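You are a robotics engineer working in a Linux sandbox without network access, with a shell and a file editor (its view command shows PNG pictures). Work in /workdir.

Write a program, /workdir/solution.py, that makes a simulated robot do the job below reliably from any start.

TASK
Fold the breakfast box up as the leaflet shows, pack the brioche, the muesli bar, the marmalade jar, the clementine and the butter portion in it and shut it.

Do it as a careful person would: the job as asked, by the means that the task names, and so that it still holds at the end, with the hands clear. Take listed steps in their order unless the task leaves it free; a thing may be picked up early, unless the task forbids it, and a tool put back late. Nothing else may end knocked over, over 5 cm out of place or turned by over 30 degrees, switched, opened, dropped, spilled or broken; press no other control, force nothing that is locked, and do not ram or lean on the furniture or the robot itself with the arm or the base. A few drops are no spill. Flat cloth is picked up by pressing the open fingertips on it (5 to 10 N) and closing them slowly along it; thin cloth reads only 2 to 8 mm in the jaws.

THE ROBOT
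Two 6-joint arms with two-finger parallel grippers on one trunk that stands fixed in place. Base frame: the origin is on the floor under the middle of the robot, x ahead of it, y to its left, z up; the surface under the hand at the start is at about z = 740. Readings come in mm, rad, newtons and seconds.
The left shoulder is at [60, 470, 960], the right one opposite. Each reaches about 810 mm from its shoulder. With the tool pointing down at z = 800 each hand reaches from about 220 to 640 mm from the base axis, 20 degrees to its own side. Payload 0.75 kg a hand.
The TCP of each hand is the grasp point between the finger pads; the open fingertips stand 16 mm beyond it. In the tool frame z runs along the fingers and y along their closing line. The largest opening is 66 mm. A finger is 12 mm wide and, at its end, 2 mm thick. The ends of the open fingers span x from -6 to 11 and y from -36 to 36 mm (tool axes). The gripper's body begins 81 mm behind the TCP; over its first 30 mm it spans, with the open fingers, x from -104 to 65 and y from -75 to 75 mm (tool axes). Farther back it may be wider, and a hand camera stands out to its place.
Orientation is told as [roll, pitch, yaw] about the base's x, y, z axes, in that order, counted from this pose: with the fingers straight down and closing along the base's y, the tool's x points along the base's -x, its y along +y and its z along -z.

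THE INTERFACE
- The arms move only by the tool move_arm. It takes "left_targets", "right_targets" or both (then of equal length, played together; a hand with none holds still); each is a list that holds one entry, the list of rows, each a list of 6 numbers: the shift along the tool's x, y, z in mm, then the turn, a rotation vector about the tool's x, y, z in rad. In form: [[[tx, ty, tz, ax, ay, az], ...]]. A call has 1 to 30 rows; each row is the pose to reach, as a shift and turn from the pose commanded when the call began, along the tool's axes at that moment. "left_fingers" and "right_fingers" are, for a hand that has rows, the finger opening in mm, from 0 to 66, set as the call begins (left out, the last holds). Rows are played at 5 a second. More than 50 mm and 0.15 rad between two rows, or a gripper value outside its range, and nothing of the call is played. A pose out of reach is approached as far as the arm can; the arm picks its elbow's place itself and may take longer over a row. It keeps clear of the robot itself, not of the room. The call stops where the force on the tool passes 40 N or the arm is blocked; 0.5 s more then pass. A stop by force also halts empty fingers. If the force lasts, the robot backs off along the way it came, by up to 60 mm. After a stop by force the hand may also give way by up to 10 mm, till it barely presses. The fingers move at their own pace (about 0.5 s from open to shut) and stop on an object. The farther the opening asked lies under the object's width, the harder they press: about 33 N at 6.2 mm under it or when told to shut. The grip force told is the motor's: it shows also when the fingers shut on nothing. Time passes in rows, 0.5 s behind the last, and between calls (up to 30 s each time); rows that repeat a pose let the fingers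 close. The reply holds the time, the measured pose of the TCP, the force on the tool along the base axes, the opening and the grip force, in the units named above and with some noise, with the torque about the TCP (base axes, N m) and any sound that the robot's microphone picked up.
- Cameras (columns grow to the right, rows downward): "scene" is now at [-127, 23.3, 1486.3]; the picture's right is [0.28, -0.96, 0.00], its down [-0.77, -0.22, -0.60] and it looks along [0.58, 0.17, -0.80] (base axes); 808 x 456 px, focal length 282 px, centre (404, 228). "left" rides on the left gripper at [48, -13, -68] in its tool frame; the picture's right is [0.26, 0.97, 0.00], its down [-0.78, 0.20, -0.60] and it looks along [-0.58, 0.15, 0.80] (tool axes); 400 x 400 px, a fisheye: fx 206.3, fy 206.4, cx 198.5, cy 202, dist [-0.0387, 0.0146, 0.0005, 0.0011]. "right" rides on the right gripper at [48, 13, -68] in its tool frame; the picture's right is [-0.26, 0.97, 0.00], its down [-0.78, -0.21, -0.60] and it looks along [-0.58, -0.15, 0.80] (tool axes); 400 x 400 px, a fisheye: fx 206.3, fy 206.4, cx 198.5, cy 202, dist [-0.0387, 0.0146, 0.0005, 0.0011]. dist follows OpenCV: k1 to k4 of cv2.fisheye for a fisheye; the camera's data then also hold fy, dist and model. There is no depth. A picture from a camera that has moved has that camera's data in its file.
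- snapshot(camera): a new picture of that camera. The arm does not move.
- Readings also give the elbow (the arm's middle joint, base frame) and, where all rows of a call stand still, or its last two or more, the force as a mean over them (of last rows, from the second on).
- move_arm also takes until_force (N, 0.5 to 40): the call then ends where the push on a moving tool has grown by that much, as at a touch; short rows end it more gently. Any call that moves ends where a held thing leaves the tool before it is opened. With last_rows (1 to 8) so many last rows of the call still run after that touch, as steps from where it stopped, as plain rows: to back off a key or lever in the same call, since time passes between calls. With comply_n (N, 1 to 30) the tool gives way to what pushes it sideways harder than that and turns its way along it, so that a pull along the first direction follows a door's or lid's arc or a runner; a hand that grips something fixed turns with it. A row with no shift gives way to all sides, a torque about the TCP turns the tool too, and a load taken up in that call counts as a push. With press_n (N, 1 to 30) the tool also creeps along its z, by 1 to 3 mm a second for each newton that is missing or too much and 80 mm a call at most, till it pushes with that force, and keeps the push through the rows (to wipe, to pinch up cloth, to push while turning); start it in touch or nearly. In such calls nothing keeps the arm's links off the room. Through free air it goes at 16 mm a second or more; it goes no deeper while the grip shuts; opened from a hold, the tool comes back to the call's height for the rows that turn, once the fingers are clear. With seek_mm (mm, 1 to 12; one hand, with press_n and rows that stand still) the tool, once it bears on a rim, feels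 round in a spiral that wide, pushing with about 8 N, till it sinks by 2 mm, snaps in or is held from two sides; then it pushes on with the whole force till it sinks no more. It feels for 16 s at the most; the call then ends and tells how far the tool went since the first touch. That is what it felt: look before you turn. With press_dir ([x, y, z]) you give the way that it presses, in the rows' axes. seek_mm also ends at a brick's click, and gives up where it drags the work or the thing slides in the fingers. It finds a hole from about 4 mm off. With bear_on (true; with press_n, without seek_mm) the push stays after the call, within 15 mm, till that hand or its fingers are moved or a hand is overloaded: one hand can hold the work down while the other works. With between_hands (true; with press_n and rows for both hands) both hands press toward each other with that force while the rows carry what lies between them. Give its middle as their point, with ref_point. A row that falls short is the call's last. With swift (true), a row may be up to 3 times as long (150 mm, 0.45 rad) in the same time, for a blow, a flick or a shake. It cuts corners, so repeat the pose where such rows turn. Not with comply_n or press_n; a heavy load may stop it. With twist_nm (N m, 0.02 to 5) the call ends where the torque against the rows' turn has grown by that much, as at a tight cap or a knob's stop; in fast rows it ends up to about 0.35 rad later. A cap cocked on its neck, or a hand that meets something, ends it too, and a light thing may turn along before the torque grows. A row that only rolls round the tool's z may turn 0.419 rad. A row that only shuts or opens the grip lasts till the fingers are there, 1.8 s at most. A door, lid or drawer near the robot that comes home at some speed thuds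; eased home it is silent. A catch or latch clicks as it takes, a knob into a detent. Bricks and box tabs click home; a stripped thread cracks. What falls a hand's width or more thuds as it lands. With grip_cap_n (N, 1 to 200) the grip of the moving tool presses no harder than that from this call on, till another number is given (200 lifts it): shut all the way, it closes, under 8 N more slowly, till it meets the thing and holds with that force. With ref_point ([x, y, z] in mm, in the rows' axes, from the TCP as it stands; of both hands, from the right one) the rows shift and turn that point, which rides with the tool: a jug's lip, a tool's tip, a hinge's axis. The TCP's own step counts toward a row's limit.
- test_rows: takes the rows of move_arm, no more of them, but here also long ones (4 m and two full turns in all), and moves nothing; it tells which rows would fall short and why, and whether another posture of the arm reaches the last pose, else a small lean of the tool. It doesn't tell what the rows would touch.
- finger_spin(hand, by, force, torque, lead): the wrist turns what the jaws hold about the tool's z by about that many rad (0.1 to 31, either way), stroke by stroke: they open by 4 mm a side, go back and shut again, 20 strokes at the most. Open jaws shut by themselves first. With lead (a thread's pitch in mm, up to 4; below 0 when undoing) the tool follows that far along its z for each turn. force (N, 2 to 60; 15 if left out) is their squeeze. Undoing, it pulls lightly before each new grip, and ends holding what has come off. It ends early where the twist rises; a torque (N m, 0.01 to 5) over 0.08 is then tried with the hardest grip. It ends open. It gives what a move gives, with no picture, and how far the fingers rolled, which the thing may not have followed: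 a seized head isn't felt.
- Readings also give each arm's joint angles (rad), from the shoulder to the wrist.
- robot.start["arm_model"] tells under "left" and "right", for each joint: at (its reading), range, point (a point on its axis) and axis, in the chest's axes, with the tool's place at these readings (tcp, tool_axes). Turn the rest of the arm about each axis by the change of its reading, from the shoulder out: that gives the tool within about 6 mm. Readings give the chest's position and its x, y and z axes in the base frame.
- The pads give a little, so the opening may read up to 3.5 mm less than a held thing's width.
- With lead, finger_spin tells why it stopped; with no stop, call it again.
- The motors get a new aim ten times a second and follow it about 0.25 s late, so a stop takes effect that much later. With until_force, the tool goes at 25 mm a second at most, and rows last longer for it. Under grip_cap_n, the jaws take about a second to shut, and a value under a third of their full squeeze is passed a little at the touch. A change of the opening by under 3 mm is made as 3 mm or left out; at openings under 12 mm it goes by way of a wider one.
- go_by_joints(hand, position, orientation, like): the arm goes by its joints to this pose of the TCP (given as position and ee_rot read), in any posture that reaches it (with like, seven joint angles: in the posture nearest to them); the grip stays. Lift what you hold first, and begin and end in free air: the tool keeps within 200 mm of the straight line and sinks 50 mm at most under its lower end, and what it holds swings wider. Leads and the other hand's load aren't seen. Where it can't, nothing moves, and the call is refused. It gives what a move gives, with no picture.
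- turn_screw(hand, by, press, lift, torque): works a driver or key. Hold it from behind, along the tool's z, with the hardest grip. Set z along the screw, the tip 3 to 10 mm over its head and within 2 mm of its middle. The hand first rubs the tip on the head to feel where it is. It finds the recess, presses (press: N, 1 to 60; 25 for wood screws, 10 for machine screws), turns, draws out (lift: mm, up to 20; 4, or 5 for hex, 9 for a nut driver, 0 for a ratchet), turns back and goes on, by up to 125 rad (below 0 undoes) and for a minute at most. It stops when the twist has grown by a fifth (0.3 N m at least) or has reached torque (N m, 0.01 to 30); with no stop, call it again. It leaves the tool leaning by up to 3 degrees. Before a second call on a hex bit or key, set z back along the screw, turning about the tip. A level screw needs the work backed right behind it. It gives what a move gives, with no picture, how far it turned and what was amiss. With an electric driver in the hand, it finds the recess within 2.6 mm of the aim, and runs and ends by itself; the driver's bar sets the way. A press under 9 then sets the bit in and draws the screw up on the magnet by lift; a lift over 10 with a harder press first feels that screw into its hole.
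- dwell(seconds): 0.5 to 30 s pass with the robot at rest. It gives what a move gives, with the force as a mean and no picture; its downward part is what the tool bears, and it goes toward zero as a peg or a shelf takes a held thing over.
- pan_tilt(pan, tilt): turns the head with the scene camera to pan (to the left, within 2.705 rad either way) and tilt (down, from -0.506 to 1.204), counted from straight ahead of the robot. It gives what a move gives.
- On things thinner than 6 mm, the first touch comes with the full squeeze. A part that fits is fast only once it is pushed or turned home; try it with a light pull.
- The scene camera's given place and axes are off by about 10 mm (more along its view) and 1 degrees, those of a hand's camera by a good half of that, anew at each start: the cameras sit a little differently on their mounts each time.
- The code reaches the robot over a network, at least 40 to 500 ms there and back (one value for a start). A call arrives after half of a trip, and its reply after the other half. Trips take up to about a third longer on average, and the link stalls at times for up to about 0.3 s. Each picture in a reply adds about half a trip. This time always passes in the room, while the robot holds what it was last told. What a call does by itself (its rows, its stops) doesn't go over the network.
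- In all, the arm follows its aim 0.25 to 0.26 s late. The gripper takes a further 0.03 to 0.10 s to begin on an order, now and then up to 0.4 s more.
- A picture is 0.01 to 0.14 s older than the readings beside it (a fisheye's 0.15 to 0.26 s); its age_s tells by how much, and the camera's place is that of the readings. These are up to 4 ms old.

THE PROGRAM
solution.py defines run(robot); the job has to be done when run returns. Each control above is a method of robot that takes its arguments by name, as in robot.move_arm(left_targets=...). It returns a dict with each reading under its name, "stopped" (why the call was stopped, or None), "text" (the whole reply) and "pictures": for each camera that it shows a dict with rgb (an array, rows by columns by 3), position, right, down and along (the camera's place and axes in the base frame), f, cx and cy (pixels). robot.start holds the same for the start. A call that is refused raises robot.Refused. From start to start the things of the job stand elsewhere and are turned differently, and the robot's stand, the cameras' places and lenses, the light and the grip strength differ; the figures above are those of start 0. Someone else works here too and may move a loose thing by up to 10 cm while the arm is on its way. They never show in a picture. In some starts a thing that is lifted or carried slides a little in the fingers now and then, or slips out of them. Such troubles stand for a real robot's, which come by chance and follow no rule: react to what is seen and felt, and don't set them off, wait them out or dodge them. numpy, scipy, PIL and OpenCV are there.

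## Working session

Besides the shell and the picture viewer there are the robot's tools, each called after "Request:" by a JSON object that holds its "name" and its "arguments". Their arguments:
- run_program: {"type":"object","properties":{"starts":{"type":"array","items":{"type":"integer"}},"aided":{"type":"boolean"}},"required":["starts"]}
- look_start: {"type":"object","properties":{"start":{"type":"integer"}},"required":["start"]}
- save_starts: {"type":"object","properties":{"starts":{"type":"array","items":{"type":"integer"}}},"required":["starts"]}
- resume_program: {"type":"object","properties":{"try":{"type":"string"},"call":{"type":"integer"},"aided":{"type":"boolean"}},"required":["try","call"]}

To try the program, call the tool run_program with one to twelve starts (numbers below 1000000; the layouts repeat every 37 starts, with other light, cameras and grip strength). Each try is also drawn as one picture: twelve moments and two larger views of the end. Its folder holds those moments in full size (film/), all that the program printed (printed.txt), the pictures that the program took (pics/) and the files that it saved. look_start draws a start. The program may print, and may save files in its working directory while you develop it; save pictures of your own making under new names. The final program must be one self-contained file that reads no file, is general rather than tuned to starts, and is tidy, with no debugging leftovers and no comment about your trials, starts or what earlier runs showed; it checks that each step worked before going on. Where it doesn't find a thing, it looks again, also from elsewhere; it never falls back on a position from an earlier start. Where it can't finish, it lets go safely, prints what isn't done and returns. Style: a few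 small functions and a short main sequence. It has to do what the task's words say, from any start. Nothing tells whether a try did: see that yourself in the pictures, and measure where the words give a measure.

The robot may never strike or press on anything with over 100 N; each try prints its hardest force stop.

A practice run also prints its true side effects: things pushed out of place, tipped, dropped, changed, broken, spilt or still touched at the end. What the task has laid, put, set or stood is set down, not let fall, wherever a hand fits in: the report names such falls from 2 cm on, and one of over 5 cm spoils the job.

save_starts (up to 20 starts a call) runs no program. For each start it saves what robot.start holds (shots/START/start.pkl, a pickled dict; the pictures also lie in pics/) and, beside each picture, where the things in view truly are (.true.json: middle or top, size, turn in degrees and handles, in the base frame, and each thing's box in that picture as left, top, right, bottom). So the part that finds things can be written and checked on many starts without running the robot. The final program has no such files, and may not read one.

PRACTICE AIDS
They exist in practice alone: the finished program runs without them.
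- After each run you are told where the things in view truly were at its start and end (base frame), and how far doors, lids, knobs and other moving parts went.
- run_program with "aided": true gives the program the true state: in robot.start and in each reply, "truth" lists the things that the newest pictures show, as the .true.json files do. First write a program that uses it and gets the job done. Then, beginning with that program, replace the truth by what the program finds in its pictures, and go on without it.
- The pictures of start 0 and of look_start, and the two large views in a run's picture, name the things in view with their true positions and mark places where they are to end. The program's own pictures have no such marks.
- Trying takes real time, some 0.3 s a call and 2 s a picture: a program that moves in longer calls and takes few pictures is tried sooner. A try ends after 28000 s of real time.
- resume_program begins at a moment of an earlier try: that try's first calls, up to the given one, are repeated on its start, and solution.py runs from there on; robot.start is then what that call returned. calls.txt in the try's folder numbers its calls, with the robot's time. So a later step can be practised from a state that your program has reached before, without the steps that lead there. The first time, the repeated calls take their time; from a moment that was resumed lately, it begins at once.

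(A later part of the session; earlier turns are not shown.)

Request:
{"name": "run_program", "arguments": {"starts": [85,90,76,77,81,83,84,86,89,91,64,68]}}

```text
start 85: the program ran to its end; ended at 1782 s after 680 calls; force stops 0; side effects: none; picture: runs/123_start85/film.png
truly, at the start (base frame, mm): breakfast box middle [418.0, -91.0, 741.0], turned 170.0 degrees; brioche middle [334.0, 310.0, 757.0], turned -150.0 degrees; breakfast box inside top [418.0, -93.0, 743.0], turned 170.0 degrees; muesli bar middle [325.0, 193.0, 749.0], turned 157.0 degrees; marmalade jar middle [458.0, 267.0, 760.0], turned -6.0 degrees; clementine middle [586.0, 126.0, 759.0], turned -39.0 degrees; butter portion middle [232.0, 42.0, 748.0], turned -8.0 degrees; breakfast box right side middle [289.0, -69.0, 741.0], turned to 0.0 degrees (shut 90.0, open 0.0); breakfast box right front ear middle [310.0, 52.0, 741.0], turned to -0.0 degrees (shut 90.0, open 0.0); breakfast box front wall middle [439.0, 33.0, 741.0], turned to -0.0 degrees (shut 90.0, open 0.0); breakfast box right back ear middle [268.0, -189.0, 741.0], turned to 0.0 degrees (shut 90.0, open 0.0); breakfast box wall top middle [445.0, 65.0, 741.0], turned to -0.0 degrees (shut 90.0, open 0.0); breakfast box back wall middle [396.0, -215.0, 741.0], turned to -0.0 degrees (shut 90.0, open 0.0); breakfast box inner wall middle [450.0, 96.0, 741.0], turned to -0.0 degrees (shut 90.0, open 0.0); breakfast box left side middle [547.0, -113.0, 741.0], turned to 0.0 degrees (shut 90.0, open 0.0); breakfast box left front ear middle [567.0, 8.0, 741.0], turned to -0.0 degrees (shut 90.0, open 0.0)
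truly, at the end (base frame, mm): breakfast box middle [394.0, -129.0, 741.0], turned -166.0 degrees; brioche middle [390.0, -187.0, 760.0], turned 15.0 degrees; breakfast box inside top [395.0, -131.0, 743.0], turned -166.0 degrees; muesli bar middle [388.0, -128.0, 752.0], turned 13.0 degrees; marmalade jar middle [423.0, -69.0, 763.0], turned 127.0 degrees; clementine middle [344.0, -90.0, 762.0], turned -146.0 degrees; butter portion middle [467.0, -152.0, 751.0], turned 104.0 degrees; breakfast box back wall middle [418.0, -224.0, 771.0], turned to 87.8 degrees (shut 90.0, open 0.0); breakfast box right back ear middle [347.0, -238.0, 771.0], turned to 89.5 degrees (shut 90.0, open 0.0); breakfast box left back ear middle [487.0, -202.0, 771.0], turned to 89.5 degrees (shut 90.0, open 0.0); breakfast box lid middle [396.0, -136.0, 801.0], turned to 91.3 degrees (shut 90.0, open 0.0); breakfast box right lid wing middle [301.0, -156.0, 778.0], turned to 89.8 degrees (shut 90.0, open 0.0); name card middle [306.0, 672.0, 766.0], turned -85.0 degrees; breakfast box right side middle [296.0, -154.0, 771.0], turned to 89.5 degrees (shut 90.0, open 0.0); breakfast box left lid wing middle [489.0, -109.0, 778.0], turned to 89.9 degrees (shut 90.0, open 0.0); name card middle [259.0, 668.0, 766.0], turned -85.0 degrees
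truly, parts that move: breakfast box right side turns from 90 (shut) to 0 (open) degrees: 0 at the start, 0 to 145.2 on the way, 89.5 at the end; breakfast box right front ear turns from 90 (shut) to 0 (open) degrees: -0 at the start, -20.5 to 149.3 on the way, 89.6 at the end; breakfast box front wall turns from 90 (shut) to 0 (open) degrees: -0 at the start, -2.3 to 91.4 on the way, 89.6 at the end; breakfast box right back ear turns from 90 (shut) to 0 (open) degrees: 0 at the start, -22.3 to 149.1 on the way, 89.5 at the end; breakfast box wall top turns from 90 (shut) to 0 (open) degrees: -0 at the start, -0.1 to 92.6 on the way, 78.1 at the end; breakfast box back wall turns from 90 (shut) to 0 (open) degrees: -0 at the start, -1.2 to 87.8 on the way, 87.8 at the end; breakfast box inner wall turns from 90 (shut) to 0 (open) degrees: -0 at the start, -0 to 121.3 on the way, 101 at the end; breakfast box left side turns from 90 (shut) to 0 (open) degrees: 0 at the start, -0.1 to 145.5 on the way, 89.5 at the end
The box is folded, packed and shut.

start 90: the program ran to its end; ended at 1748 s after 733 calls; force stops 0; side effects: none; picture: runs/123_start90/film.png
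truly, at the start (base frame, mm): breakfast box middle [409.0, -96.0, 741.0], turned 161.0 degrees; brioche middle [305.0, 179.0, 757.0], turned -148.0 degrees; breakfast box inside top [408.0, -97.0, 743.0], turned 161.0 degrees; muesli bar middle [596.0, 196.0, 749.0], turned -47.0 degrees; marmalade jar middle [399.0, 351.0, 760.0], turned -165.0 degrees; clementine middle [500.0, 303.0, 759.0], turned 75.0 degrees; butter portion middle [490.0, 191.0, 748.0], turned -84.0 degrees; breakfast box right side middle [285.0, -53.0, 741.0], turned to 0.0 degrees (shut 90.0, open 0.0); breakfast box right front ear middle [326.0, 63.0, 741.0], turned to -0.0 degrees (shut 90.0, open 0.0); breakfast box front wall middle [450.0, 23.0, 741.0], turned to -0.0 degrees (shut 90.0, open 0.0); breakfast box wall top middle [461.0, 54.0, 741.0], turned to -0.0 degrees (shut 90.0, open 0.0); breakfast box right back ear middle [245.0, -169.0, 741.0], turned to 0.0 degrees (shut 90.0, open 0.0); breakfast box back wall middle [368.0, -214.0, 741.0], turned to -0.0 degrees (shut 90.0, open 0.0); breakfast box inner wall middle [471.0, 84.0, 741.0], turned to -0.0 degrees (shut 90.0, open 0.0); breakfast box left side middle [532.0, -139.0, 741.0], turned to 0.0 degrees (shut 90.0, open 0.0); breakfast box left front ear middle [572.0, -23.0, 741.0], turned to -0.0 degrees (shut 90.0, open 0.0)
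truly, at the end (base frame, mm): breakfast box middle [400.0, -88.0, 741.0], turned -167.0 degrees; brioche middle [396.0, -146.0, 760.0], turned -166.0 degrees; breakfast box inside top [400.0, -90.0, 743.0], turned -167.0 degrees; muesli bar middle [391.0, -89.0, 752.0], turned -168.0 degrees; marmalade jar middle [432.0, -27.0, 763.0], turned 1.0 degrees; clementine middle [349.0, -47.0, 762.0], turned -150.0 degrees; butter portion middle [470.0, -110.0, 751.0], turned -79.0 degrees; breakfast box right back ear middle [351.0, -196.0, 771.0], turned to 89.5 degrees (shut 90.0, open 0.0); breakfast box back wall middle [422.0, -183.0, 771.0], turned to 87.8 degrees (shut 90.0, open 0.0); breakfast box left back ear middle [492.0, -162.0, 771.0], turned to 89.5 degrees (shut 90.0, open 0.0); breakfast box lid middle [401.0, -95.0, 800.0], turned to 92.2 degrees (shut 90.0, open 0.0); name card middle [341.0, 713.0, 766.0], turned -85.0 degrees; breakfast box right lid wing middle [306.0, -114.0, 777.0], turned to 89.7 degrees (shut 90.0, open 0.0)
truly, parts that move: breakfast box right side turns from 90 (shut) to 0 (open) degrees: 0 at the start, -0.1 to 146.1 on the way, 89.7 at the end; breakfast box right front ear turns from 90 (shut) to 0 (open) degrees: -0 at the start, -24.7 to 149.5 on the way, 89.6 at the end; breakfast box front wall turns from 90 (shut) to 0 (open) degrees: -0 at the start, -2.1 to 90.6 on the way, 89.6 at the end; breakfast box wall top turns from 90 (shut) to 0 (open) degrees: -0 at the start, -0.8 to 94.8 on the way, 81.8 at the end; breakfast box right back ear turns from 90 (shut) to 0 (open) degrees: 0 at the start, -23.2 to 149.1 on the way, 89.5 at the end; breakfast box back wall turns from 90 (shut) to 0 (open) degrees: -0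 at the start, -1.5 to 88.8 on the way, 87.8 at the end; breakfast box inner wall turns from 90 (shut) to 0 (open) degrees: -0 at the start, -0.6 to 112.3 on the way, 97.4 at the end; breakfast box left side turns from 90 (shut) to 0 (open) degrees: 0 at the start, -0.1 to 145.8 on the way, 89.7 at the end
The box is folded, packed and shut.

start 76: the program ran to its end; ended at 1493 s after 617 calls; force stops 0; side effects: none; picture: runs/123_start76/film.png
truly, at the start (base frame, mm): breakfast box middle [338.0, -170.0, 741.0], turned -179.0 degrees; brioche middle [429.0, 167.0, 757.0], turned 120.0 degrees; breakfast box inside top [338.0, -171.0, 743.0], turned -179.0 degrees; muesli bar middle [643.0, 125.0, 749.0], turned 101.0 degrees; marmalade jar middle [527.0, 84.0, 760.0], turned -26.0 degrees; clementine middle [575.0, -78.0, 759.0], turned 104.0 degrees; butter portion middle [275.0, 125.0, 748.0], turned -152.0 degrees; breakfast box inner wall middle [334.0, 20.0, 741.0], turned to -0.0 degrees (shut 90.0, open 0.0); breakfast box wall top middle [335.0, -11.0, 741.0], turned to -0.0 degrees (shut 90.0, open 0.0); breakfast box front wall middle [335.0, -44.0, 741.0], turned to -0.0 degrees (shut 90.0, open 0.0); breakfast box right side middle [208.0, -173.0, 741.0], turned to 0.0 degrees (shut 90.0, open 0.0); breakfast box right front ear middle [205.0, -50.0, 741.0], turned to -0.0 degrees (shut 90.0, open 0.0); breakfast box back wall middle [341.0, -295.0, 741.0], turned to -0.0 degrees (shut 90.0, open 0.0); breakfast box left front ear middle [466.0, -44.0, 741.0], turned to -0.0 degrees (shut 90.0, open 0.0); breakfast box left side middle [469.0, -166.0, 741.0], turned to 0.0 degrees (shut 90.0, open 0.0); breakfast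 box right back ear middle [211.0, -295.0, 741.0], turned to 0.0 degrees (shut 90.0, open 0.0)
truly, at the end (base frame, mm): breakfast box inside top [387.0, -169.0, 743.0], turned 180.0 degrees; breakfast box back wall middle [386.0, -265.0, 771.0], turned to 87.9 degrees (shut 90.0, open 0.0); breakfast box left back ear middle [459.0, -261.0, 771.0], turned to 89.5 degrees (shut 90.0, open 0.0); name card middle [462.0, 575.0, 766.0], turned -94.0 degrees; name card middle [414.0, 578.0, 766.0], turned -94.0 degrees; breakfast box right back ear middle [314.0, -260.0, 771.0], turned to 89.5 degrees (shut 90.0, open 0.0); card holder middle [438.0, 577.0, 748.0], turned -94.0 degrees; breakfast box lid middle [387.0, -174.0, 798.0], turned to 92.9 degrees (shut 90.0, open 0.0); breakfast box left lid wing middle [484.0, -171.0, 775.0], turned to 88.3 degrees (shut 90.0, open 0.0); breakfast box left side middle [488.0, -168.0, 771.0], turned to 89.7 degrees (shut 90.0, open 0.0); hopper lid middle [578.0, 583.0, 756.0], turned -94.0 degrees; breakfast box right lid wing middle [290.0, -171.0, 775.0], turned to 89.9 degrees (shut 90.0, open 0.0); breakfast box right side middle [285.0, -167.0, 771.0], turned to 89.7 degrees (shut 90.0, open 0.0); breakfast box wall top middle [387.0, -74.0, 800.0], turned to 82.7 degrees (shut 90.0, open 0.0)
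truly, parts that move: breakfast box inner wall turns from 90 (shut) to 0 (open) degrees: -0 at the start, -0.2 to 120.8 on the way, 96.5 at the end; breakfast box wall top turns from 90 (shut) to 0 (open) degrees: -0 at the start, -0.4 to 94.3 on the way, 82.7 at the end; breakfast box front wall turns from 90 (shut) to 0 (open) degrees: -0 at the start, -2.3 to 90.7 on the way, 89.6 at the end; breakfast box right side turns from 90 (shut) to 0 (open) degrees: 0 at the start, -0.1 to 145.8 on the way, 89.7 at the end; breakfast box right front ear turns from 90 (shut) to 0 (open) degrees: -0 at the start, -22.2 to 149.3 on the way, 89.6 at the end; breakfast box back wall turns from 90 (shut) to 0 (open) degrees: -0 at the start, -0.9 to 89.5 on the way, 87.9 at the end; breakfast box left front ear turns from 90 (shut) to 0 (open) degrees: -0 at the start, -21.7 to 144.4 on the way, 89.6 at the end; breakfast box left side turns from 90 (shut) to 0 (open) degrees: 0 at the start, -0.1 to 145.7 on the way, 89.7 at the end
The box is folded, packed and shut.

start 77: the program ran to its end; ended at 1716 s after 648 calls; force stops 0; side effects: none; picture: runs/123_start77/film.png
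truly, at the start (base frame, mm): breakfast box middle [427.0, -372.0, 741.0], turned 145.0 degrees; brioche middle [413.0, 128.0, 757.0], turned 63.0 degrees; breakfast box inside top [426.0, -373.0, 743.0], turned 145.0 degrees; muesli bar middle [468.0, -38.0, 749.0], turned 115.0 degrees; marmalade jar middle [576.0, 115.0, 760.0], turned 137.0 degrees; clementine middle [365.0, -37.0, 759.0], turned -173.0 degrees; butter portion middle [580.0, -35.0, 748.0], turned -107.0 degrees; breakfast box right front ear middle [391.0, -197.0, 741.0], turned to -0.0 degrees (shut 90.0, open 0.0); breakfast box right side middle [320.0, -297.0, 741.0], turned to 0.0 degrees (shut 90.0, open 0.0); breakfast box front wall middle [500.0, -269.0, 741.0], turned to -0.0 degrees (shut 90.0, open 0.0); breakfast box wall top middle [518.0, -243.0, 741.0], turned to -0.0 degrees (shut 90.0, open 0.0); breakfast box inner wall middle [537.0, -217.0, 741.0], turned to -0.0 degrees (shut 90.0, open 0.0); breakfast box right back ear middle [250.0, -397.0, 741.0], turned to 0.0 degrees (shut 90.0, open 0.0); breakfast box back wall middle [355.0, -475.0, 741.0], turned to -0.0 degrees (shut 90.0, open 0.0); breakfast box left front ear middle [604.0, -347.0, 741.0], turned to -0.0 degrees (shut 90.0, open 0.0); breakfast box left side middle [534.0, -447.0, 741.0], turned to 0.0 degrees (shut 90.0, open 0.0)
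truly, at the end (base frame, mm): breakfast box inside top [425.0, -181.0, 743.0], turned -180.0 degrees; name card middle [433.0, 541.0, 766.0], turned -91.0 degrees; name card middle [385.0, 542.0, 766.0], turned -91.0 degrees; breakfast box back wall middle [425.0, -277.0, 771.0], turned to 87.9 degrees (shut 90.0, open 0.0); breakfast box left back ear middle [498.0, -273.0, 771.0], turned to 89.5 degrees (shut 90.0, open 0.0); breakfast box right back ear middle [353.0, -273.0, 771.0], turned to 89.5 degrees (shut 90.0, open 0.0); card holder middle [409.0, 541.0, 748.0], turned -91.0 degrees; breakfast box lid middle [425.0, -186.0, 796.0], turned to 94.1 degrees (shut 90.0, open 0.0); hopper lid middle [550.0, 556.0, 756.0], turned -91.0 degrees; breakfast box left lid wing middle [522.0, -184.0, 773.0], turned to 90.5 degrees (shut 90.0, open 0.0); breakfast box right lid wing middle [328.0, -184.0, 773.0], turned to 90.6 degrees (shut 90.0, open 0.0); breakfast box left side middle [527.0, -179.0, 771.0], turned to 89.6 degrees (shut 90.0, open 0.0); breakfast box right side middle [324.0, -179.0, 771.0], turned to 89.6 degrees (shut 90.0, open 0.0); cereal chute middle [457.0, 710.0, 782.0], turned -91.0 degrees; cereal hopper middle [567.0, 689.0, 789.0], turned -91.0 degrees; breakfast box wall top middle [425.0, -86.0, 800.0], turned to 80.7 degrees (shut 90.0, open 0.0)
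truly, parts that move: breakfast box right front ear turns from 90 (shut) to 0 (open) degrees: -0 at the start, -27.8 to 149.9 on the way, 89.6 at the end; breakfast box right side turns from 90 (shut) to 0 (open) degrees: 0 at the start, 0 to 147.6 on the way, 89.6 at the end; breakfast box front wall turns from 90 (shut) to 0 (open) degrees: -0 at the start, -1.8 to 91.3 on the way, 89.6 at the end; breakfast box wall top turns from 90 (shut) to 0 (open) degrees: -0 at the start, -0.4 to 92.5 on the way, 80.7 at the end; breakfast box inner wall turns from 90 (shut) to 0 (open) degrees: -0 at the start, -0.3 to 119.5 on the way, 98.6 at the end; breakfast box right back ear turns from 90 (shut) to 0 (open) degrees: 0 at the start, -27.6 to 149.8 on the way, 89.5 at the end; breakfast box back wall turns from 90 (shut) to 0 (open) degrees: -0 at the start, -1.7 to 88.8 on the way, 87.9 at the end; breakfast box left front ear turns from 90 (shut) to 0 (open) degrees: -0 at the start, -20.2 to 148.8 on the way, 89.6 at the end
The box is folded, packed and shut.

start 81: the program ran to its end; ended at 1618 s after 630 calls; force stops 0; side effects: none; picture: runs/123_start81/film.png
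truly, at the start (base frame, mm): breakfast box middle [435.0, -220.0, 741.0], turned -166.0 degrees; brioche middle [386.0, 236.0, 757.0], turned -118.0 degrees; breakfast box inside top [435.0, -221.0, 743.0], turned -166.0 degrees; muesli bar middle [514.0, 193.0, 749.0], turned 66.0 degrees; marmalade jar middle [598.0, 91.0, 760.0], turned 16.0 degrees; clementine middle [305.0, 34.0, 759.0], turned -4.0 degrees; butter portion middle [303.0, 155.0, 748.0], turned -69.0 degrees; breakfast box right side middle [308.0, -251.0, 741.0], turned to 0.0 degrees (shut 90.0, open 0.0); breakfast box front wall middle [404.0, -98.0, 741.0], turned to -0.0 degrees (shut 90.0, open 0.0); breakfast box right front ear middle [278.0, -132.0, 741.0], turned to -0.0 degrees (shut 90.0, open 0.0); breakfast box wall top middle [396.0, -66.0, 741.0], turned to -0.0 degrees (shut 90.0, open 0.0); breakfast box inner wall middle [388.0, -35.0, 741.0], turned to -0.0 degrees (shut 90.0, open 0.0); breakfast box back wall middle [465.0, -342.0, 741.0], turned to -0.0 degrees (shut 90.0, open 0.0); breakfast box right back ear middle [338.0, -370.0, 741.0], turned to 0.0 degrees (shut 90.0, open 0.0); breakfast box left side middle [561.0, -188.0, 741.0], turned to 0.0 degrees (shut 90.0, open 0.0); breakfast box left front ear middle [531.0, -69.0, 741.0], turned to -0.0 degrees (shut 90.0, open 0.0)
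truly, at the end (base frame, mm): breakfast box inside top [422.0, -183.0, 743.0], turned 180.0 degrees; breakfast box back wall middle [422.0, -279.0, 771.0], turned to 87.9 degrees (shut 90.0, open 0.0); breakfast box left back ear middle [494.0, -275.0, 771.0], turned to 89.5 degrees (shut 90.0, open 0.0); breakfast box right back ear middle [350.0, -274.0, 771.0], turned to 89.5 degrees (shut 90.0, open 0.0); name card middle [387.0, 580.0, 766.0], turned -83.0 degrees; name card middle [339.0, 574.0, 766.0], turned -83.0 degrees; breakfast box lid middle [422.0, -188.0, 797.0], turned to 93.8 degrees (shut 90.0, open 0.0); card holder middle [363.0, 577.0, 748.0], turned -83.0 degrees; hopper lid middle [500.0, 611.0, 756.0], turned -83.0 degrees; breakfast box left lid wing middle [520.0, -185.0, 774.0], turned to 88.4 degrees (shut 90.0, open 0.0); breakfast box right lid wing middle [325.0, -185.0, 774.0], turned to 89.9 degrees (shut 90.0, open 0.0); breakfast box left side middle [524.0, -181.0, 771.0], turned to 89.6 degrees (shut 90.0, open 0.0); breakfast box right side middle [321.0, -181.0, 771.0], turned to 89.6 degrees (shut 90.0, open 0.0); breakfast box wall top middle [422.0, -87.0, 800.0], turned to 80.5 degrees (shut 90.0, open 0.0); cereal hopper middle [499.0, 744.0, 789.0], turned -83.0 degrees; breakfast box lid flap middle [422.0, -96.0, 770.0], turned to 86.1 degrees (shut 90.0, open 0.0)
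truly, parts that move: breakfast box right side turns from 90 (shut) to 0 (open) degrees: 0 at the start, 0 to 145.8 on the way, 89.6 at the end; breakfast box front wall turns from 90 (shut) to 0 (open) degrees: -0 at the start, -2.8 to 91.3 on the way, 89.6 at the end; breakfast box right front ear turns from 90 (shut) to 0 (open) degrees: -0 at the start, -22 to 147.5 on the way, 89.6 at the end; breakfast box wall top turns from 90 (shut) to 0 (open) degrees: -0 at the start, -0.3 to 93.6 on the way, 80.5 at the end; breakfast box inner wall turns from 90 (shut) to 0 (open) degrees: -0 at the start, -0.3 to 118.9 on the way, 98.7 at the end; breakfast box back wall turns from 90 (shut) to 0 (open) degrees: -0 at the start, -1 to 87.9 on the way, 87.9 at the end; breakfast box right back ear turns from 90 (shut) to 0 (open) degrees: 0 at the start, -23.8 to 149.2 on the way, 89.5 at the end; breakfast box left side turns from 90 (shut) to 0 (open) degrees: 0 at the start, -0.1 to 145.8 on the way, 89.6 at the end
The box is folded, packed and shut.

start 83: the program ran to its end; ended at 1164 s after 548 calls; force stops 0; side effects: none; picture: runs/123_start83/film.png
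truly, at the start (base frame, mm): breakfast box middle [331.0, -234.0, 741.0], turned 150.0 degrees; brioche middle [566.0, -22.0, 757.0], turned -65.0 degrees; breakfast box inside top [330.0, -235.0, 743.0], turned 150.0 degrees; muesli bar middle [305.0, 159.0, 749.0], turned -2.0 degrees; marmalade jar middle [427.0, 38.0, 760.0], turned -179.0 degrees; clementine middle [290.0, 43.0, 759.0], turned 46.0 degrees; butter portion middle [413.0, 117.0, 748.0], turned 142.0 degrees; breakfast box left side middle [444.0, -298.0, 741.0], turned to 0.0 degrees (shut 90.0, open 0.0); breakfast box front wall middle [393.0, -124.0, 741.0], turned to -0.0 degrees (shut 90.0, open 0.0); breakfast box left front ear middle [505.0, -191.0, 741.0], turned to -0.0 degrees (shut 90.0, open 0.0); breakfast box inner wall middle [424.0, -68.0, 741.0], turned to -0.0 degrees (shut 90.0, open 0.0); breakfast box back wall middle [269.0, -343.0, 741.0], turned to -0.0 degrees (shut 90.0, open 0.0); breakfast box wall top middle [409.0, -96.0, 741.0], turned to -0.0 degrees (shut 90.0, open 0.0); breakfast box left back ear middle [384.0, -405.0, 741.0], turned to 0.0 degrees (shut 90.0, open 0.0); breakfast box right side middle [217.0, -169.0, 741.0], turned to 0.0 degrees (shut 90.0, open 0.0); breakfast box right front ear middle [278.0, -63.0, 741.0], turned to -0.0 degrees (shut 90.0, open 0.0)
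truly, at the end (base frame, mm): breakfast box middle [446.0, -142.0, 742.0], turned 166.0 degrees; brioche middle [540.0, 252.0, 757.0], turned 0.0 degrees; breakfast box inside top [445.0, -143.0, 743.0], turned 166.0 degrees; muesli bar middle [305.0, 159.0, 749.0], turned -2.0 degrees; marmalade jar middle [381.0, 256.0, 760.0], turned -88.0 degrees; clementine middle [273.0, 238.0, 759.0], turned 46.0 degrees; butter portion middle [543.0, 133.0, 748.0], turned -90.0 degrees; breakfast box lid middle [386.0, -380.0, 741.0], turned to -0.0 degrees (shut 90.0, open 0.0); breakfast box left lid wing middle [501.0, -413.0, 742.0], turned to 1.2 degrees (shut 90.0, open 0.0); leaflet middle [648.0, -326.0, 873.0], turned -93.0 degrees; breakfast box lid flap middle [357.0, -493.0, 742.0], turned to 0.0 degrees (shut 90.0, open 0.0); breakfast box left back ear middle [496.0, -253.0, 774.0], turned to 85.7 degrees (shut 90.0, open 0.0); name card middle [305.0, 517.0, 766.0], turned -89.0 degrees; hopper lid middle [421.0, 535.0, 756.0], turned -89.0 degrees; breakfast box back wall middle [415.0, -264.0, 741.0], turned to -0.0 degrees (shut 90.0, open 0.0); breakfast box right back ear middle [340.0, -214.0, 779.0], turned to 85.1 degrees (shut 90.0, open 0.0)
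truly, parts that move: breakfast box left side turns from 90 (shut) to 0 (open) degrees: 0 at the start, -0.1 to 146.3 on the way, 83.4 at the end; breakfast box front wall turns from 90 (shut) to 0 (open) degrees: -0 at the start, -2.8 to 0.6 on the way, 0.1 at the end; breakfast box left front ear turns from 90 (shut) to 0 (open) degrees: -0 at the start, -23.4 to 148.7 on the way, 85.3 at the end; breakfast box inner wall turns from 90 (shut) to 0 (open) degrees: -0 at the start, -0 to 1.4 on the way, 0.1 at the end; breakfast box back wall turns from 90 (shut) to 0 (open) degrees: -0 at the start, -1.1 to 0.8 on the way, -0 at the end; breakfast box wall top turns from 90 (shut) to 0 (open) degrees: -0 at the start, -0.1 to 1.3 on the way, -0.1 at the end; breakfast box left back ear turns from 90 (shut) to 0 (open) degrees: 0 at the start, -25 to 150 on the way, 85.7 at the end; breakfast box right side turns from 90 (shut) to 0 (open) degrees: 0 at the start, -0.1 to 145 on the way, 67.7 at the end
Trouble: the fingers find no card
Trouble: the fingers find no card
Trouble: the fingers find no card
Not done: fold the back wall up; fold the lid's wings and flap; pack the food; shut the lid

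start 84: the program ran to its end; ended at 2261 s after 931 calls; force stops 0; side effects: none; picture: runs/123_start84/film.png
truly, at the start (base frame, mm): breakfast box middle [264.0, -195.0, 741.0], turned 165.0 degrees; brioche middle [520.0, 138.0, 757.0], turned -144.0 degrees; breakfast box inside top [263.0, -197.0, 743.0], turned 165.0 degrees; muesli bar middle [335.0, 146.0, 749.0], turned 98.0 degrees; marmalade jar middle [547.0, -38.0, 760.0], turned 106.0 degrees; clementine middle [412.0, 190.0, 759.0], turned 159.0 degrees; butter portion middle [246.0, 106.0, 748.0], turned 155.0 degrees; breakfast box front wall middle [297.0, -74.0, 741.0], turned to -0.0 degrees (shut 90.0, open 0.0); breakfast box left side middle [390.0, -230.0, 741.0], turned to 0.0 degrees (shut 90.0, open 0.0); breakfast box wall top middle [305.0, -43.0, 741.0], turned to -0.0 degrees (shut 90.0, open 0.0); breakfast box left front ear middle [422.0, -111.0, 741.0], turned to -0.0 degrees (shut 90.0, open 0.0); breakfast box inner wall middle [314.0, -12.0, 741.0], turned to -0.0 degrees (shut 90.0, open 0.0); breakfast box right side middle [137.0, -161.0, 741.0], turned to 0.0 degrees (shut 90.0, open 0.0); breakfast box right front ear middle [170.0, -43.0, 741.0], turned to -0.0 degrees (shut 90.0, open 0.0); breakfast box back wall middle [230.0, -317.0, 741.0], turned to -0.0 degrees (shut 90.0, open 0.0); breakfast box left back ear middle [357.0, -348.0, 741.0], turned to 0.0 degrees (shut 90.0, open 0.0)
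truly, at the end (base frame, mm): leaflet middle [633.0, -349.0, 873.0], turned -84.0 degrees; breakfast box left back ear middle [418.0, -248.0, 771.0], turned to 89.5 degrees (shut 90.0, open 0.0); breakfast box back wall middle [346.0, -251.0, 771.0], turned to 87.9 degrees (shut 90.0, open 0.0); name card middle [326.0, 567.0, 766.0], turned -92.0 degrees; hopper lid middle [442.0, 581.0, 756.0], turned -92.0 degrees; name card middle [278.0, 568.0, 766.0], turned -92.0 degrees; breakfast box right back ear middle [274.0, -246.0, 771.0], turned to 89.5 degrees (shut 90.0, open 0.0); card holder middle [302.0, 568.0, 748.0], turned -92.0 degrees; breakfast box lid middle [347.0, -160.0, 798.0], turned to 93.3 degrees (shut 90.0, open 0.0); breakfast box left lid wing middle [445.0, -158.0, 775.0], turned to 88.7 degrees (shut 90.0, open 0.0); breakfast box left side middle [449.0, -155.0, 771.0], turned to 89.7 degrees (shut 90.0, open 0.0); cereal hopper middle [461.0, 713.0, 789.0], turned -92.0 degrees; breakfast box right lid wing middle [250.0, -156.0, 775.0], turned to 89.5 degrees (shut 90.0, open 0.0)
truly, parts that move: breakfast box front wall turns from 90 (shut) to 0 (open) degrees: -0 at the start, -6.1 to 92.6 on the way, 89.5 at the end; breakfast box left side turns from 90 (shut) to 0 (open) degrees: 0 at the start, -0.1 to 144.2 on the way, 89.7 at the end; breakfast box wall top turns from 90 (shut) to 0 (open) degrees: -0 at the start, -2.1 to 94.2 on the way, 83.9 at the end; breakfast box left front ear turns from 90 (shut) to 0 (open) degrees: -0 at the start, -17.9 to 138.1 on the way, 89.6 at the end; breakfast box inner wall turns from 90 (shut) to 0 (open) degrees: -0 at the start, -1.9 to 110.6 on the way, 95.4 at the end; breakfast box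 right side turns from 90 (shut) to 0 (open) degrees: 0 at the start, -31.5 to 145.8 on the way, 89.7 at the end; breakfast box right front ear turns from 90 (shut) to 0 (open) degrees: -0 at the start, -25.2 to 149.3 on the way, 89.6 at the end; breakfast box back wall turns from 90 (shut) to 0 (open) degrees: -0 at the start, -6 to 87.9 on the way, 87.9 at the end
Trouble: the near side doesn't come up
The box is folded, packed and shut.

start 86: the program ran to its end; ended at 2126 s after 853 calls; force stops 1, the hardest at 40 N; side effects: none; picture: runs/123_start86/film.png
truly, at the start (base frame, mm): breakfast box middle [323.0, -70.0, 741.0], turned -174.0 degrees; brioche middle [386.0, 334.0, 757.0], turned -118.0 degrees; breakfast box inside top [323.0, -72.0, 743.0], turned -174.0 degrees; muesli bar middle [596.0, 299.0, 749.0], turned 87.0 degrees; marmalade jar middle [608.0, 126.0, 760.0], turned 90.0 degrees; clementine middle [518.0, 130.0, 759.0], turned 10.0 degrees; butter portion middle [489.0, 202.0, 748.0], turned 21.0 degrees; breakfast box left side middle [453.0, -56.0, 741.0], turned to 0.0 degrees (shut 90.0, open 0.0); breakfast box front wall middle [309.0, 55.0, 741.0], turned to -0.0 degrees (shut 90.0, open 0.0); breakfast box back wall middle [337.0, -195.0, 741.0], turned to -0.0 degrees (shut 90.0, open 0.0); breakfast box wall top middle [305.0, 87.0, 741.0], turned to -0.0 degrees (shut 90.0, open 0.0); breakfast box right side middle [193.0, -85.0, 741.0], turned to 0.0 degrees (shut 90.0, open 0.0); breakfast box left front ear middle [439.0, 66.0, 741.0], turned to -0.0 degrees (shut 90.0, open 0.0); breakfast box left back ear middle [466.0, -178.0, 741.0], turned to 0.0 degrees (shut 90.0, open 0.0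); breakfast box inner wall middle [302.0, 119.0, 741.0], turned to -0.0 degrees (shut 90.0, open 0.0); breakfast box right front ear middle [180.0, 37.0, 741.0], turned to -0.0 degrees (shut 90.0, open 0.0)
truly, at the end (base frame, mm): breakfast box left back ear middle [454.0, -212.0, 771.0], turned to 89.5 degrees (shut 90.0, open 0.0); breakfast box back wall middle [383.0, -198.0, 771.0], turned to 87.8 degrees (shut 90.0, open 0.0); breakfast box right back ear middle [315.0, -175.0, 771.0], turned to 89.5 degrees (shut 90.0, open 0.0); breakfast box lid middle [407.0, -110.0, 801.0], turned to 91.5 degrees (shut 90.0, open 0.0); breakfast box left lid wing middle [501.0, -132.0, 778.0], turned to 90.8 degrees (shut 90.0, open 0.0); name card middle [346.0, 697.0, 766.0], turned -89.0 degrees; breakfast box left side middle [507.0, -130.0, 771.0], turned to 89.5 degrees (shut 90.0, open 0.0); name card middle [298.0, 696.0, 766.0], turned -89.0 degrees; card holder middle [322.0, 697.0, 748.0], turned -89.0 degrees
truly, parts that move: breakfast box left side turns from 90 (shut) to 0 (open) degrees: 0 at the start, -0.1 to 146 on the way, 89.5 at the end; breakfast box front wall turns from 90 (shut) to 0 (open) degrees: -0 at the start, -3.2 to 92.3 on the way, 89.7 at the end; breakfast box back wall turns from 90 (shut) to 0 (open) degrees: -0 at the start, -4.5 to 90.4 on the way, 87.8 at the end; breakfast box wall top turns from 90 (shut) to 0 (open) degrees: -0 at the start, -6.4 to 93.5 on the way, 75.9 at the end; breakfast box right side turns from 90 (shut) to 0 (open) degrees: 0 at the start, -0.1 to 145 on the way, 89.6 at the end; breakfast box left front ear turns from 90 (shut) to 0 (open) degrees: -0 at the start, -22.6 to 141.1 on the way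, 89.6 at the end; breakfast box left back ear turns from 90 (shut) to 0 (open) degrees: 0 at the start, -24.2 to 148.9 on the way, 89.5 at the end; breakfast box inner wall turns from 90 (shut) to 0 (open) degrees: -0 at the start, -0 to 127.2 on the way, 103.2 at the end
The box is folded, packed and shut.

start 89: the program ran to its end; ended at 1762 s after 749 calls; force stops 6, the hardest at 56 N; side effects: none; picture: runs/123_start89/film.png
truly, at the start (base frame, mm): breakfast box middle [354.0, -222.0, 741.0], turned 152.0 degrees; brioche middle [377.0, 75.0, 757.0], turned -137.0 degrees; breakfast box inside top [353.0, -223.0, 743.0], turned 152.0 degrees; muesli bar middle [452.0, 243.0, 749.0], turned -176.0 degrees; marmalade jar middle [551.0, 125.0, 760.0], turned 99.0 degrees; clementine middle [481.0, 157.0, 759.0], turned 93.0 degrees; butter portion middle [280.0, 189.0, 748.0], turned 55.0 degrees; breakfast box right side middle [239.0, -160.0, 741.0], turned to 0.0 degrees (shut 90.0, open 0.0); breakfast box right front ear middle [297.0, -52.0, 741.0], turned to -0.0 degrees (shut 90.0, open 0.0); breakfast box front wall middle [413.0, -111.0, 741.0], turned to -0.0 degrees (shut 90.0, open 0.0); breakfast box wall top middle [429.0, -83.0, 741.0], turned to -0.0 degrees (shut 90.0, open 0.0); breakfast box inner wall middle [444.0, -55.0, 741.0], turned to -0.0 degrees (shut 90.0, open 0.0); breakfast box right back ear middle [180.0, -268.0, 741.0], turned to 0.0 degrees (shut 90.0, open 0.0); breakfast box back wall middle [294.0, -333.0, 741.0], turned to -0.0 degrees (shut 90.0, open 0.0); breakfast box left side middle [469.0, -284.0, 741.0], turned to 0.0 degrees (shut 90.0, open 0.0); breakfast box left front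 ear middle [527.0, -176.0, 741.0], turned to -0.0 degrees (shut 90.0, open 0.0)
truly, at the end (base frame, mm): breakfast box middle [392.0, -139.0, 741.0], turned -173.0 degrees; brioche middle [382.0, -198.0, 760.0], turned 7.0 degrees; breakfast box inside top [392.0, -140.0, 743.0], turned -173.0 degrees; muesli bar middle [382.0, -135.0, 752.0], turned -173.0 degrees; marmalade jar middle [430.0, -82.0, 763.0], turned -13.0 degrees; clementine middle [343.0, -94.0, 762.0], turned -171.0 degrees; butter portion middle [459.0, -165.0, 751.0], turned 97.0 degrees; breakfast box back wall middle [404.0, -235.0, 771.0], turned to 87.9 degrees (shut 90.0, open 0.0); breakfast box right back ear middle [332.0, -240.0, 770.0], turned to 89.5 degrees (shut 90.0, open 0.0); breakfast box left back ear middle [475.0, -222.0, 771.0], turned to 89.5 degrees (shut 90.0, open 0.0); name card middle [302.0, 574.0, 766.0], turned -86.0 degrees; hopper lid middle [416.0, 600.0, 756.0], turned -86.0 degrees; breakfast box lid middle [393.0, -146.0, 798.0], turned to 93.1 degrees (shut 90.0, open 0.0); name card middle [254.0, 571.0, 766.0], turned -86.0 degrees; card holder middle [278.0, 572.0, 748.0], turned -86.0 degrees; breakfast box right lid wing middle [296.0, -155.0, 775.0], turned to 90.2 degrees (shut 90.0, open 0.0)
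truly, parts that move: breakfast box right side turns from 90 (shut) to 0 (open) degrees: 0 at the start, -0.1 to 146.4 on the way, 90.4 at the end; breakfast box right front ear turns from 90 (shut) to 0 (open) degrees: -0 at the start, -25.2 to 149.3 on the way, 89.6 at the end; breakfast box front wall turns from 90 (shut) to 0 (open) degrees: -0 at the start, -2.3 to 90.6 on the way, 89.8 at the end; breakfast box wall top turns from 90 (shut) to 0 (open) degrees: -0 at the start, -0.1 to 81.2 on the way, 72.5 at the end; breakfast box inner wall turns from 90 (shut) to 0 (open) degrees: -0 at the start, -0 to 114.1 on the way, 106.4 at the end; breakfast box right back ear turns from 90 (shut) to 0 (open) degrees: 0 at the start, -24 to 149.6 on the way, 89.5 at the end; breakfast box back wall turns from 90 (shut) to 0 (open) degrees: -0 at the start, -1.1 to 88.8 on the way, 87.9 at the end; breakfast box left side turns from 90 (shut) to 0 (open) degrees: 0 at the start, -0.1 to 146.6 on the way, 89.6 at the end
Trouble: the fingers find no card
The box is folded, packed and shut.

start 91: the program ran to its end; ended at 1839 s after 696 calls; force stops 0; side effects: none; picture: runs/123_start91/film.png
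truly, at the start (base frame, mm): breakfast box middle [360.0, -182.0, 741.0], turned 169.0 degrees; brioche middle [480.0, 138.0, 757.0], turned -50.0 degrees; breakfast box inside top [359.0, -183.0, 743.0], turned 169.0 degrees; muesli bar middle [288.0, 126.0, 749.0], turned 88.0 degrees; marmalade jar middle [543.0, 260.0, 760.0], turned -142.0 degrees; clementine middle [375.0, 284.0, 759.0], turned -52.0 degrees; butter portion middle [581.0, 125.0, 748.0], turned 34.0 degrees; breakfast box front wall middle [383.0, -58.0, 741.0], turned to -0.0 degrees (shut 90.0, open 0.0); breakfast box wall top middle [389.0, -26.0, 741.0], turned to -0.0 degrees (shut 90.0, open 0.0); breakfast box inner wall middle [395.0, 5.0, 741.0], turned to -0.0 degrees (shut 90.0, open 0.0); breakfast box right front ear middle [254.0, -37.0, 741.0], turned to -0.0 degrees (shut 90.0, open 0.0); breakfast box right side middle [231.0, -157.0, 741.0], turned to -0.0 degrees (shut 90.0, open 0.0); breakfast box left front ear middle [511.0, -86.0, 741.0], turned to -0.0 degrees (shut 90.0, open 0.0); breakfast box left side middle [488.0, -206.0, 741.0], turned to 0.0 degrees (shut 90.0, open 0.0); breakfast box back wall middle [336.0, -305.0, 741.0], turned to -0.0 degrees (shut 90.0, open 0.0); breakfast box right back ear middle [209.0, -278.0, 741.0], turned to 0.0 degrees (shut 90.0, open 0.0)
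truly, at the end (base frame, mm): brioche middle [406.0, -230.0, 760.0], turned 180.0 degrees; breakfast box inside top [421.0, -170.0, 743.0], turned 180.0 degrees; breakfast box back wall middle [420.0, -266.0, 771.0], turned to 87.9 degrees (shut 90.0, open 0.0); breakfast box left back ear middle [493.0, -262.0, 771.0], turned to 89.5 degrees (shut 90.0, open 0.0); breakfast box right back ear middle [348.0, -261.0, 771.0], turned to 89.5 degrees (shut 90.0, open 0.0); name card middle [446.0, 615.0, 766.0], turned -92.0 degrees; breakfast box lid middle [421.0, -175.0, 797.0], turned to 93.9 degrees (shut 90.0, open 0.0); name card middle [398.0, 616.0, 766.0], turned -92.0 degrees; card holder middle [422.0, 615.0, 748.0], turned -92.0 degrees; breakfast box left lid wing middle [519.0, -173.0, 773.0], turned to 88.6 degrees (shut 90.0, open 0.0); breakfast box right lid wing middle [324.0, -171.0, 773.0], turned to 88.4 degrees (shut 90.0, open 0.0); breakfast box left side middle [523.0, -169.0, 771.0], turned to 89.6 degrees (shut 90.0, open 0.0); breakfast box right side middle [320.0, -167.0, 771.0], turned to 89.6 degrees (shut 90.0, open 0.0); hopper lid middle [562.0, 628.0, 756.0], turned -92.0 degrees; leaflet middle [725.0, -215.0, 873.0], turned -86.0 degrees; breakfast box wall top middle [422.0, -75.0, 800.0], turned to 78.7 degrees (shut 90.0, open 0.0)
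truly, parts that move: breakfast box front wall turns from 90 (shut) to 0 (open) degrees: -0 at the start, -2.5 to 90.9 on the way, 89.6 at the end; breakfast box wall top turns from 90 (shut) to 0 (open) degrees: -0 at the start, -0.9 to 93.1 on the way, 78.7 at the end; breakfast box inner wall turns from 90 (shut) to 0 (open) degrees: -0 at the start, -0.7 to 122 on the way, 100.5 at the end; breakfast box right front ear turns from 90 (shut) to 0 (open) degrees: -0 at the start, -24.4 to 149.7 on the way, 89.6 at the end; breakfast box right side turns from 90 (shut) to 0 (open) degrees: -0 at the start, -0.1 to 146 on the way, 89.6 at the end; breakfast box left front ear turns from 90 (shut) to 0 (open) degrees: -0 at the start, -21.5 to 149.9 on the way, 89.6 at the end; breakfast box left side turns from 90 (shut) to 0 (open) degrees: 0 at the start, -0.1 to 145.6 on the way, 89.6 at the end; breakfast box back wall turns from 90 (shut) to 0 (open) degrees: -0 at the start, -1.6 to 87.9 on the way, 87.9 at the end
The box is folded, packed and shut.

start 64: the program ran to its end; ended at 1888 s after 667 calls; force stops 1, the hardest at 40 N; side effects: none; picture: runs/123_start64/film.png
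truly, at the start (base frame, mm): breakfast box middle [444.0, -135.0, 741.0], turned 151.0 degrees; brioche middle [430.0, 244.0, 757.0], turned 165.0 degrees; breakfast box inside top [444.0, -136.0, 743.0], turned 151.0 degrees; muesli bar middle [661.0, 137.0, 749.0], turned 161.0 degrees; marmalade jar middle [343.0, 110.0, 760.0], turned 3.0 degrees; clementine middle [560.0, 228.0, 759.0], turned 159.0 degrees; butter portion middle [452.0, 152.0, 748.0], turned -124.0 degrees; breakfast box right front ear middle [390.0, 36.0, 741.0], turned to -0.0 degrees (shut 90.0, open 0.0); breakfast box right side middle [330.0, -71.0, 741.0], turned to 0.0 degrees (shut 90.0, open 0.0); breakfast box right back ear middle [271.0, -178.0, 741.0], turned to 0.0 degrees (shut 90.0, open 0.0); breakfast box inner wall middle [537.0, 31.0, 741.0], turned to -0.0 degrees (shut 90.0, open 0.0); breakfast box wall top middle [522.0, 3.0, 741.0], turned to -0.0 degrees (shut 90.0, open 0.0); breakfast box back wall middle [383.0, -245.0, 741.0], turned to -0.0 degrees (shut 90.0, open 0.0); breakfast box front wall middle [506.0, -25.0, 741.0], turned to -0.0 degrees (shut 90.0, open 0.0); breakfast box right lid wing middle [218.0, -294.0, 741.0], turned to 0.0 degrees (shut 90.0, open 0.0); breakfast box lid middle [324.0, -350.0, 741.0], turned to 0.0 degrees (shut 90.0, open 0.0)
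truly, at the end (base frame, mm): breakfast box inside top [438.0, -168.0, 743.0], turned 172.0 degrees; marmalade jar middle [516.0, -48.0, 760.0], turned -108.0 degrees; breakfast box back wall middle [425.0, -264.0, 771.0], turned to 87.9 degrees (shut 90.0, open 0.0); breakfast box left back ear middle [497.0, -269.0, 771.0], turned to 89.5 degrees (shut 90.0, open 0.0); breakfast box right back ear middle [354.0, -250.0, 771.0], turned to 89.5 degrees (shut 90.0, open 0.0); breakfast box lid middle [437.0, -174.0, 797.0], turned to 93.5 degrees (shut 90.0, open 0.0); name card middle [416.0, 626.0, 766.0], turned -88.0 degrees; name card middle [368.0, 624.0, 766.0], turned -88.0 degrees; card holder middle [392.0, 625.0, 748.0], turned -88.0 degrees; breakfast box left lid wing middle [534.0, -184.0, 774.0], turned to 89.1 degrees (shut 90.0, open 0.0); breakfast box left side middle [539.0, -180.0, 771.0], turned to 89.6 degrees (shut 90.0, open 0.0); breakfast box right lid wing middle [341.0, -158.0, 774.0], turned to 89.1 degrees (shut 90.0, open 0.0); breakfast box right side middle [337.0, -153.0, 771.0], turned to 89.6 degrees (shut 90.0, open 0.0); hopper lid middle [531.0, 648.0, 756.0], turned -88.0 degrees; breakfast box wall top middle [450.0, -74.0, 800.0], turned to 77.2 degrees (shut 90.0, open 0.0)
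truly, parts that move: breakfast box right front ear turns from 90 (shut) to 0 (open) degrees: -0 at the start, -18.5 to 149.3 on the way, 89.6 at the end; breakfast box right side turns from 90 (shut) to 0 (open) degrees: 0 at the start, -0.1 to 144.4 on the way, 89.6 at the end; breakfast box right back ear turns from 90 (shut) to 0 (open) degrees: 0 at the start, -20.5 to 149.5 on the way, 89.5 at the end; breakfast box inner wall turns from 90 (shut) to 0 (open) degrees: -0 at the start, -0.7 to 119.1 on the way, 101.9 at the end; breakfast box wall top turns from 90 (shut) to 0 (open) degrees: -0 at the start, -0.9 to 91.6 on the way, 77.2 at the end; breakfast box back wall turns from 90 (shut) to 0 (open) degrees: -0 at the start, -0.5 to 88.4 on the way, 87.9 at the end; breakfast box front wall turns from 90 (shut) to 0 (open) degrees: -0 at the start, -2.5 to 91.3 on the way, 89.7 at the end; breakfast box right lid wing turns from 90 (shut) to 0 (open) degrees: 0 at the start, 0 to 150.2 on the way, 89.1 at the end
The box is folded, packed and shut.

start 68: the program ran to its end; ended at 1663 s after 723 calls; force stops 1, the hardest at 41 N; side effects: none; picture: runs/123_start68/film.png
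truly, at the start (base frame, mm): breakfast box middle [419.0, -119.0, 741.0], turned -162.0 degrees; brioche middle [455.0, 224.0, 757.0], turned -90.0 degrees; breakfast box inside top [419.0, -120.0, 743.0], turned -162.0 degrees; muesli bar middle [647.0, 191.0, 749.0], turned -177.0 degrees; marmalade jar middle [519.0, 369.0, 760.0], turned 130.0 degrees; clementine middle [317.0, 364.0, 759.0], turned 117.0 degrees; butter portion middle [259.0, 217.0, 748.0], turned 110.0 degrees; breakfast box front wall middle [380.0, 1.0, 741.0], turned to -0.0 degrees (shut 90.0, open 0.0); breakfast box wall top middle [370.0, 32.0, 741.0], turned to -0.0 degrees (shut 90.0, open 0.0); breakfast box inner wall middle [361.0, 62.0, 741.0], turned to -0.0 degrees (shut 90.0, open 0.0); breakfast box right front ear middle [257.0, -42.0, 741.0], turned to -0.0 degrees (shut 90.0, open 0.0); breakfast box right side middle [294.0, -159.0, 741.0], turned to 0.0 degrees (shut 90.0, open 0.0); breakfast box left front ear middle [505.0, 38.0, 741.0], turned to -0.0 degrees (shut 90.0, open 0.0); breakfast box left side middle [543.0, -79.0, 741.0], turned to 0.0 degrees (shut 90.0, open 0.0); breakfast box back wall middle [457.0, -239.0, 741.0], turned to -0.0 degrees (shut 90.0, open 0.0); breakfast box right back ear middle [332.0, -275.0, 741.0], turned to 0.0 degrees (shut 90.0, open 0.0)
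truly, at the end (base frame, mm): brioche middle [377.0, -157.0, 760.0], turned 167.0 degrees; breakfast box left back ear middle [455.0, -211.0, 771.0], turned to 89.5 degrees (shut 90.0, open 0.0); breakfast box back wall middle [384.0, -197.0, 771.0], turned to 87.9 degrees (shut 90.0, open 0.0); breakfast box right back ear middle [315.0, -176.0, 771.0], turned to 89.5 degrees (shut 90.0, open 0.0); breakfast box lid middle [406.0, -110.0, 798.0], turned to 93.0 degrees (shut 90.0, open 0.0); breakfast box left lid wing middle [501.0, -130.0, 775.0], turned to 89.1 degrees (shut 90.0, open 0.0); name card middle [385.0, 703.0, 766.0], turned -87.0 degrees; breakfast box left side middle [506.0, -127.0, 771.0], turned to 89.6 degrees (shut 90.0, open 0.0); name card middle [337.0, 701.0, 766.0], turned -87.0 degrees; card holder middle [361.0, 702.0, 748.0], turned -87.0 degrees
truly, parts that move: breakfast box front wall turns from 90 (shut) to 0 (open) degrees: -0 at the start, -3.3 to 91.3 on the way, 89.7 at the end; breakfast box wall top turns from 90 (shut) to 0 (open) degrees: -0 at the start, -0.7 to 92.2 on the way, 76.4 at the end; breakfast box inner wall turns from 90 (shut) to 0 (open) degrees: -0 at the start, -0.5 to 121.4 on the way, 102.7 at the end; breakfast box right front ear turns from 90 (shut) to 0 (open) degrees: -0 at the start, -20.4 to 148.8 on the way, 89.6 at the end; breakfast box right side turns from 90 (shut) to 0 (open) degrees: 0 at the start, 0 to 145.1 on the way, 89.6 at the end; breakfast box left front ear turns from 90 (shut) to 0 (open) degrees: -0 at the start, -23.6 to 148.2 on the way, 89.6 at the end; breakfast box left side turns from 90 (shut) to 0 (open) degrees: 0 at the start, -0.7 to 146.4 on the way, 89.6 at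 the end; breakfast box back wall turns from 90 (shut) to 0 (open) degrees: -0 at the start, -0.5 to 90.4 on the way, 87.9 at the end
The box is folded, packed and shut.
```

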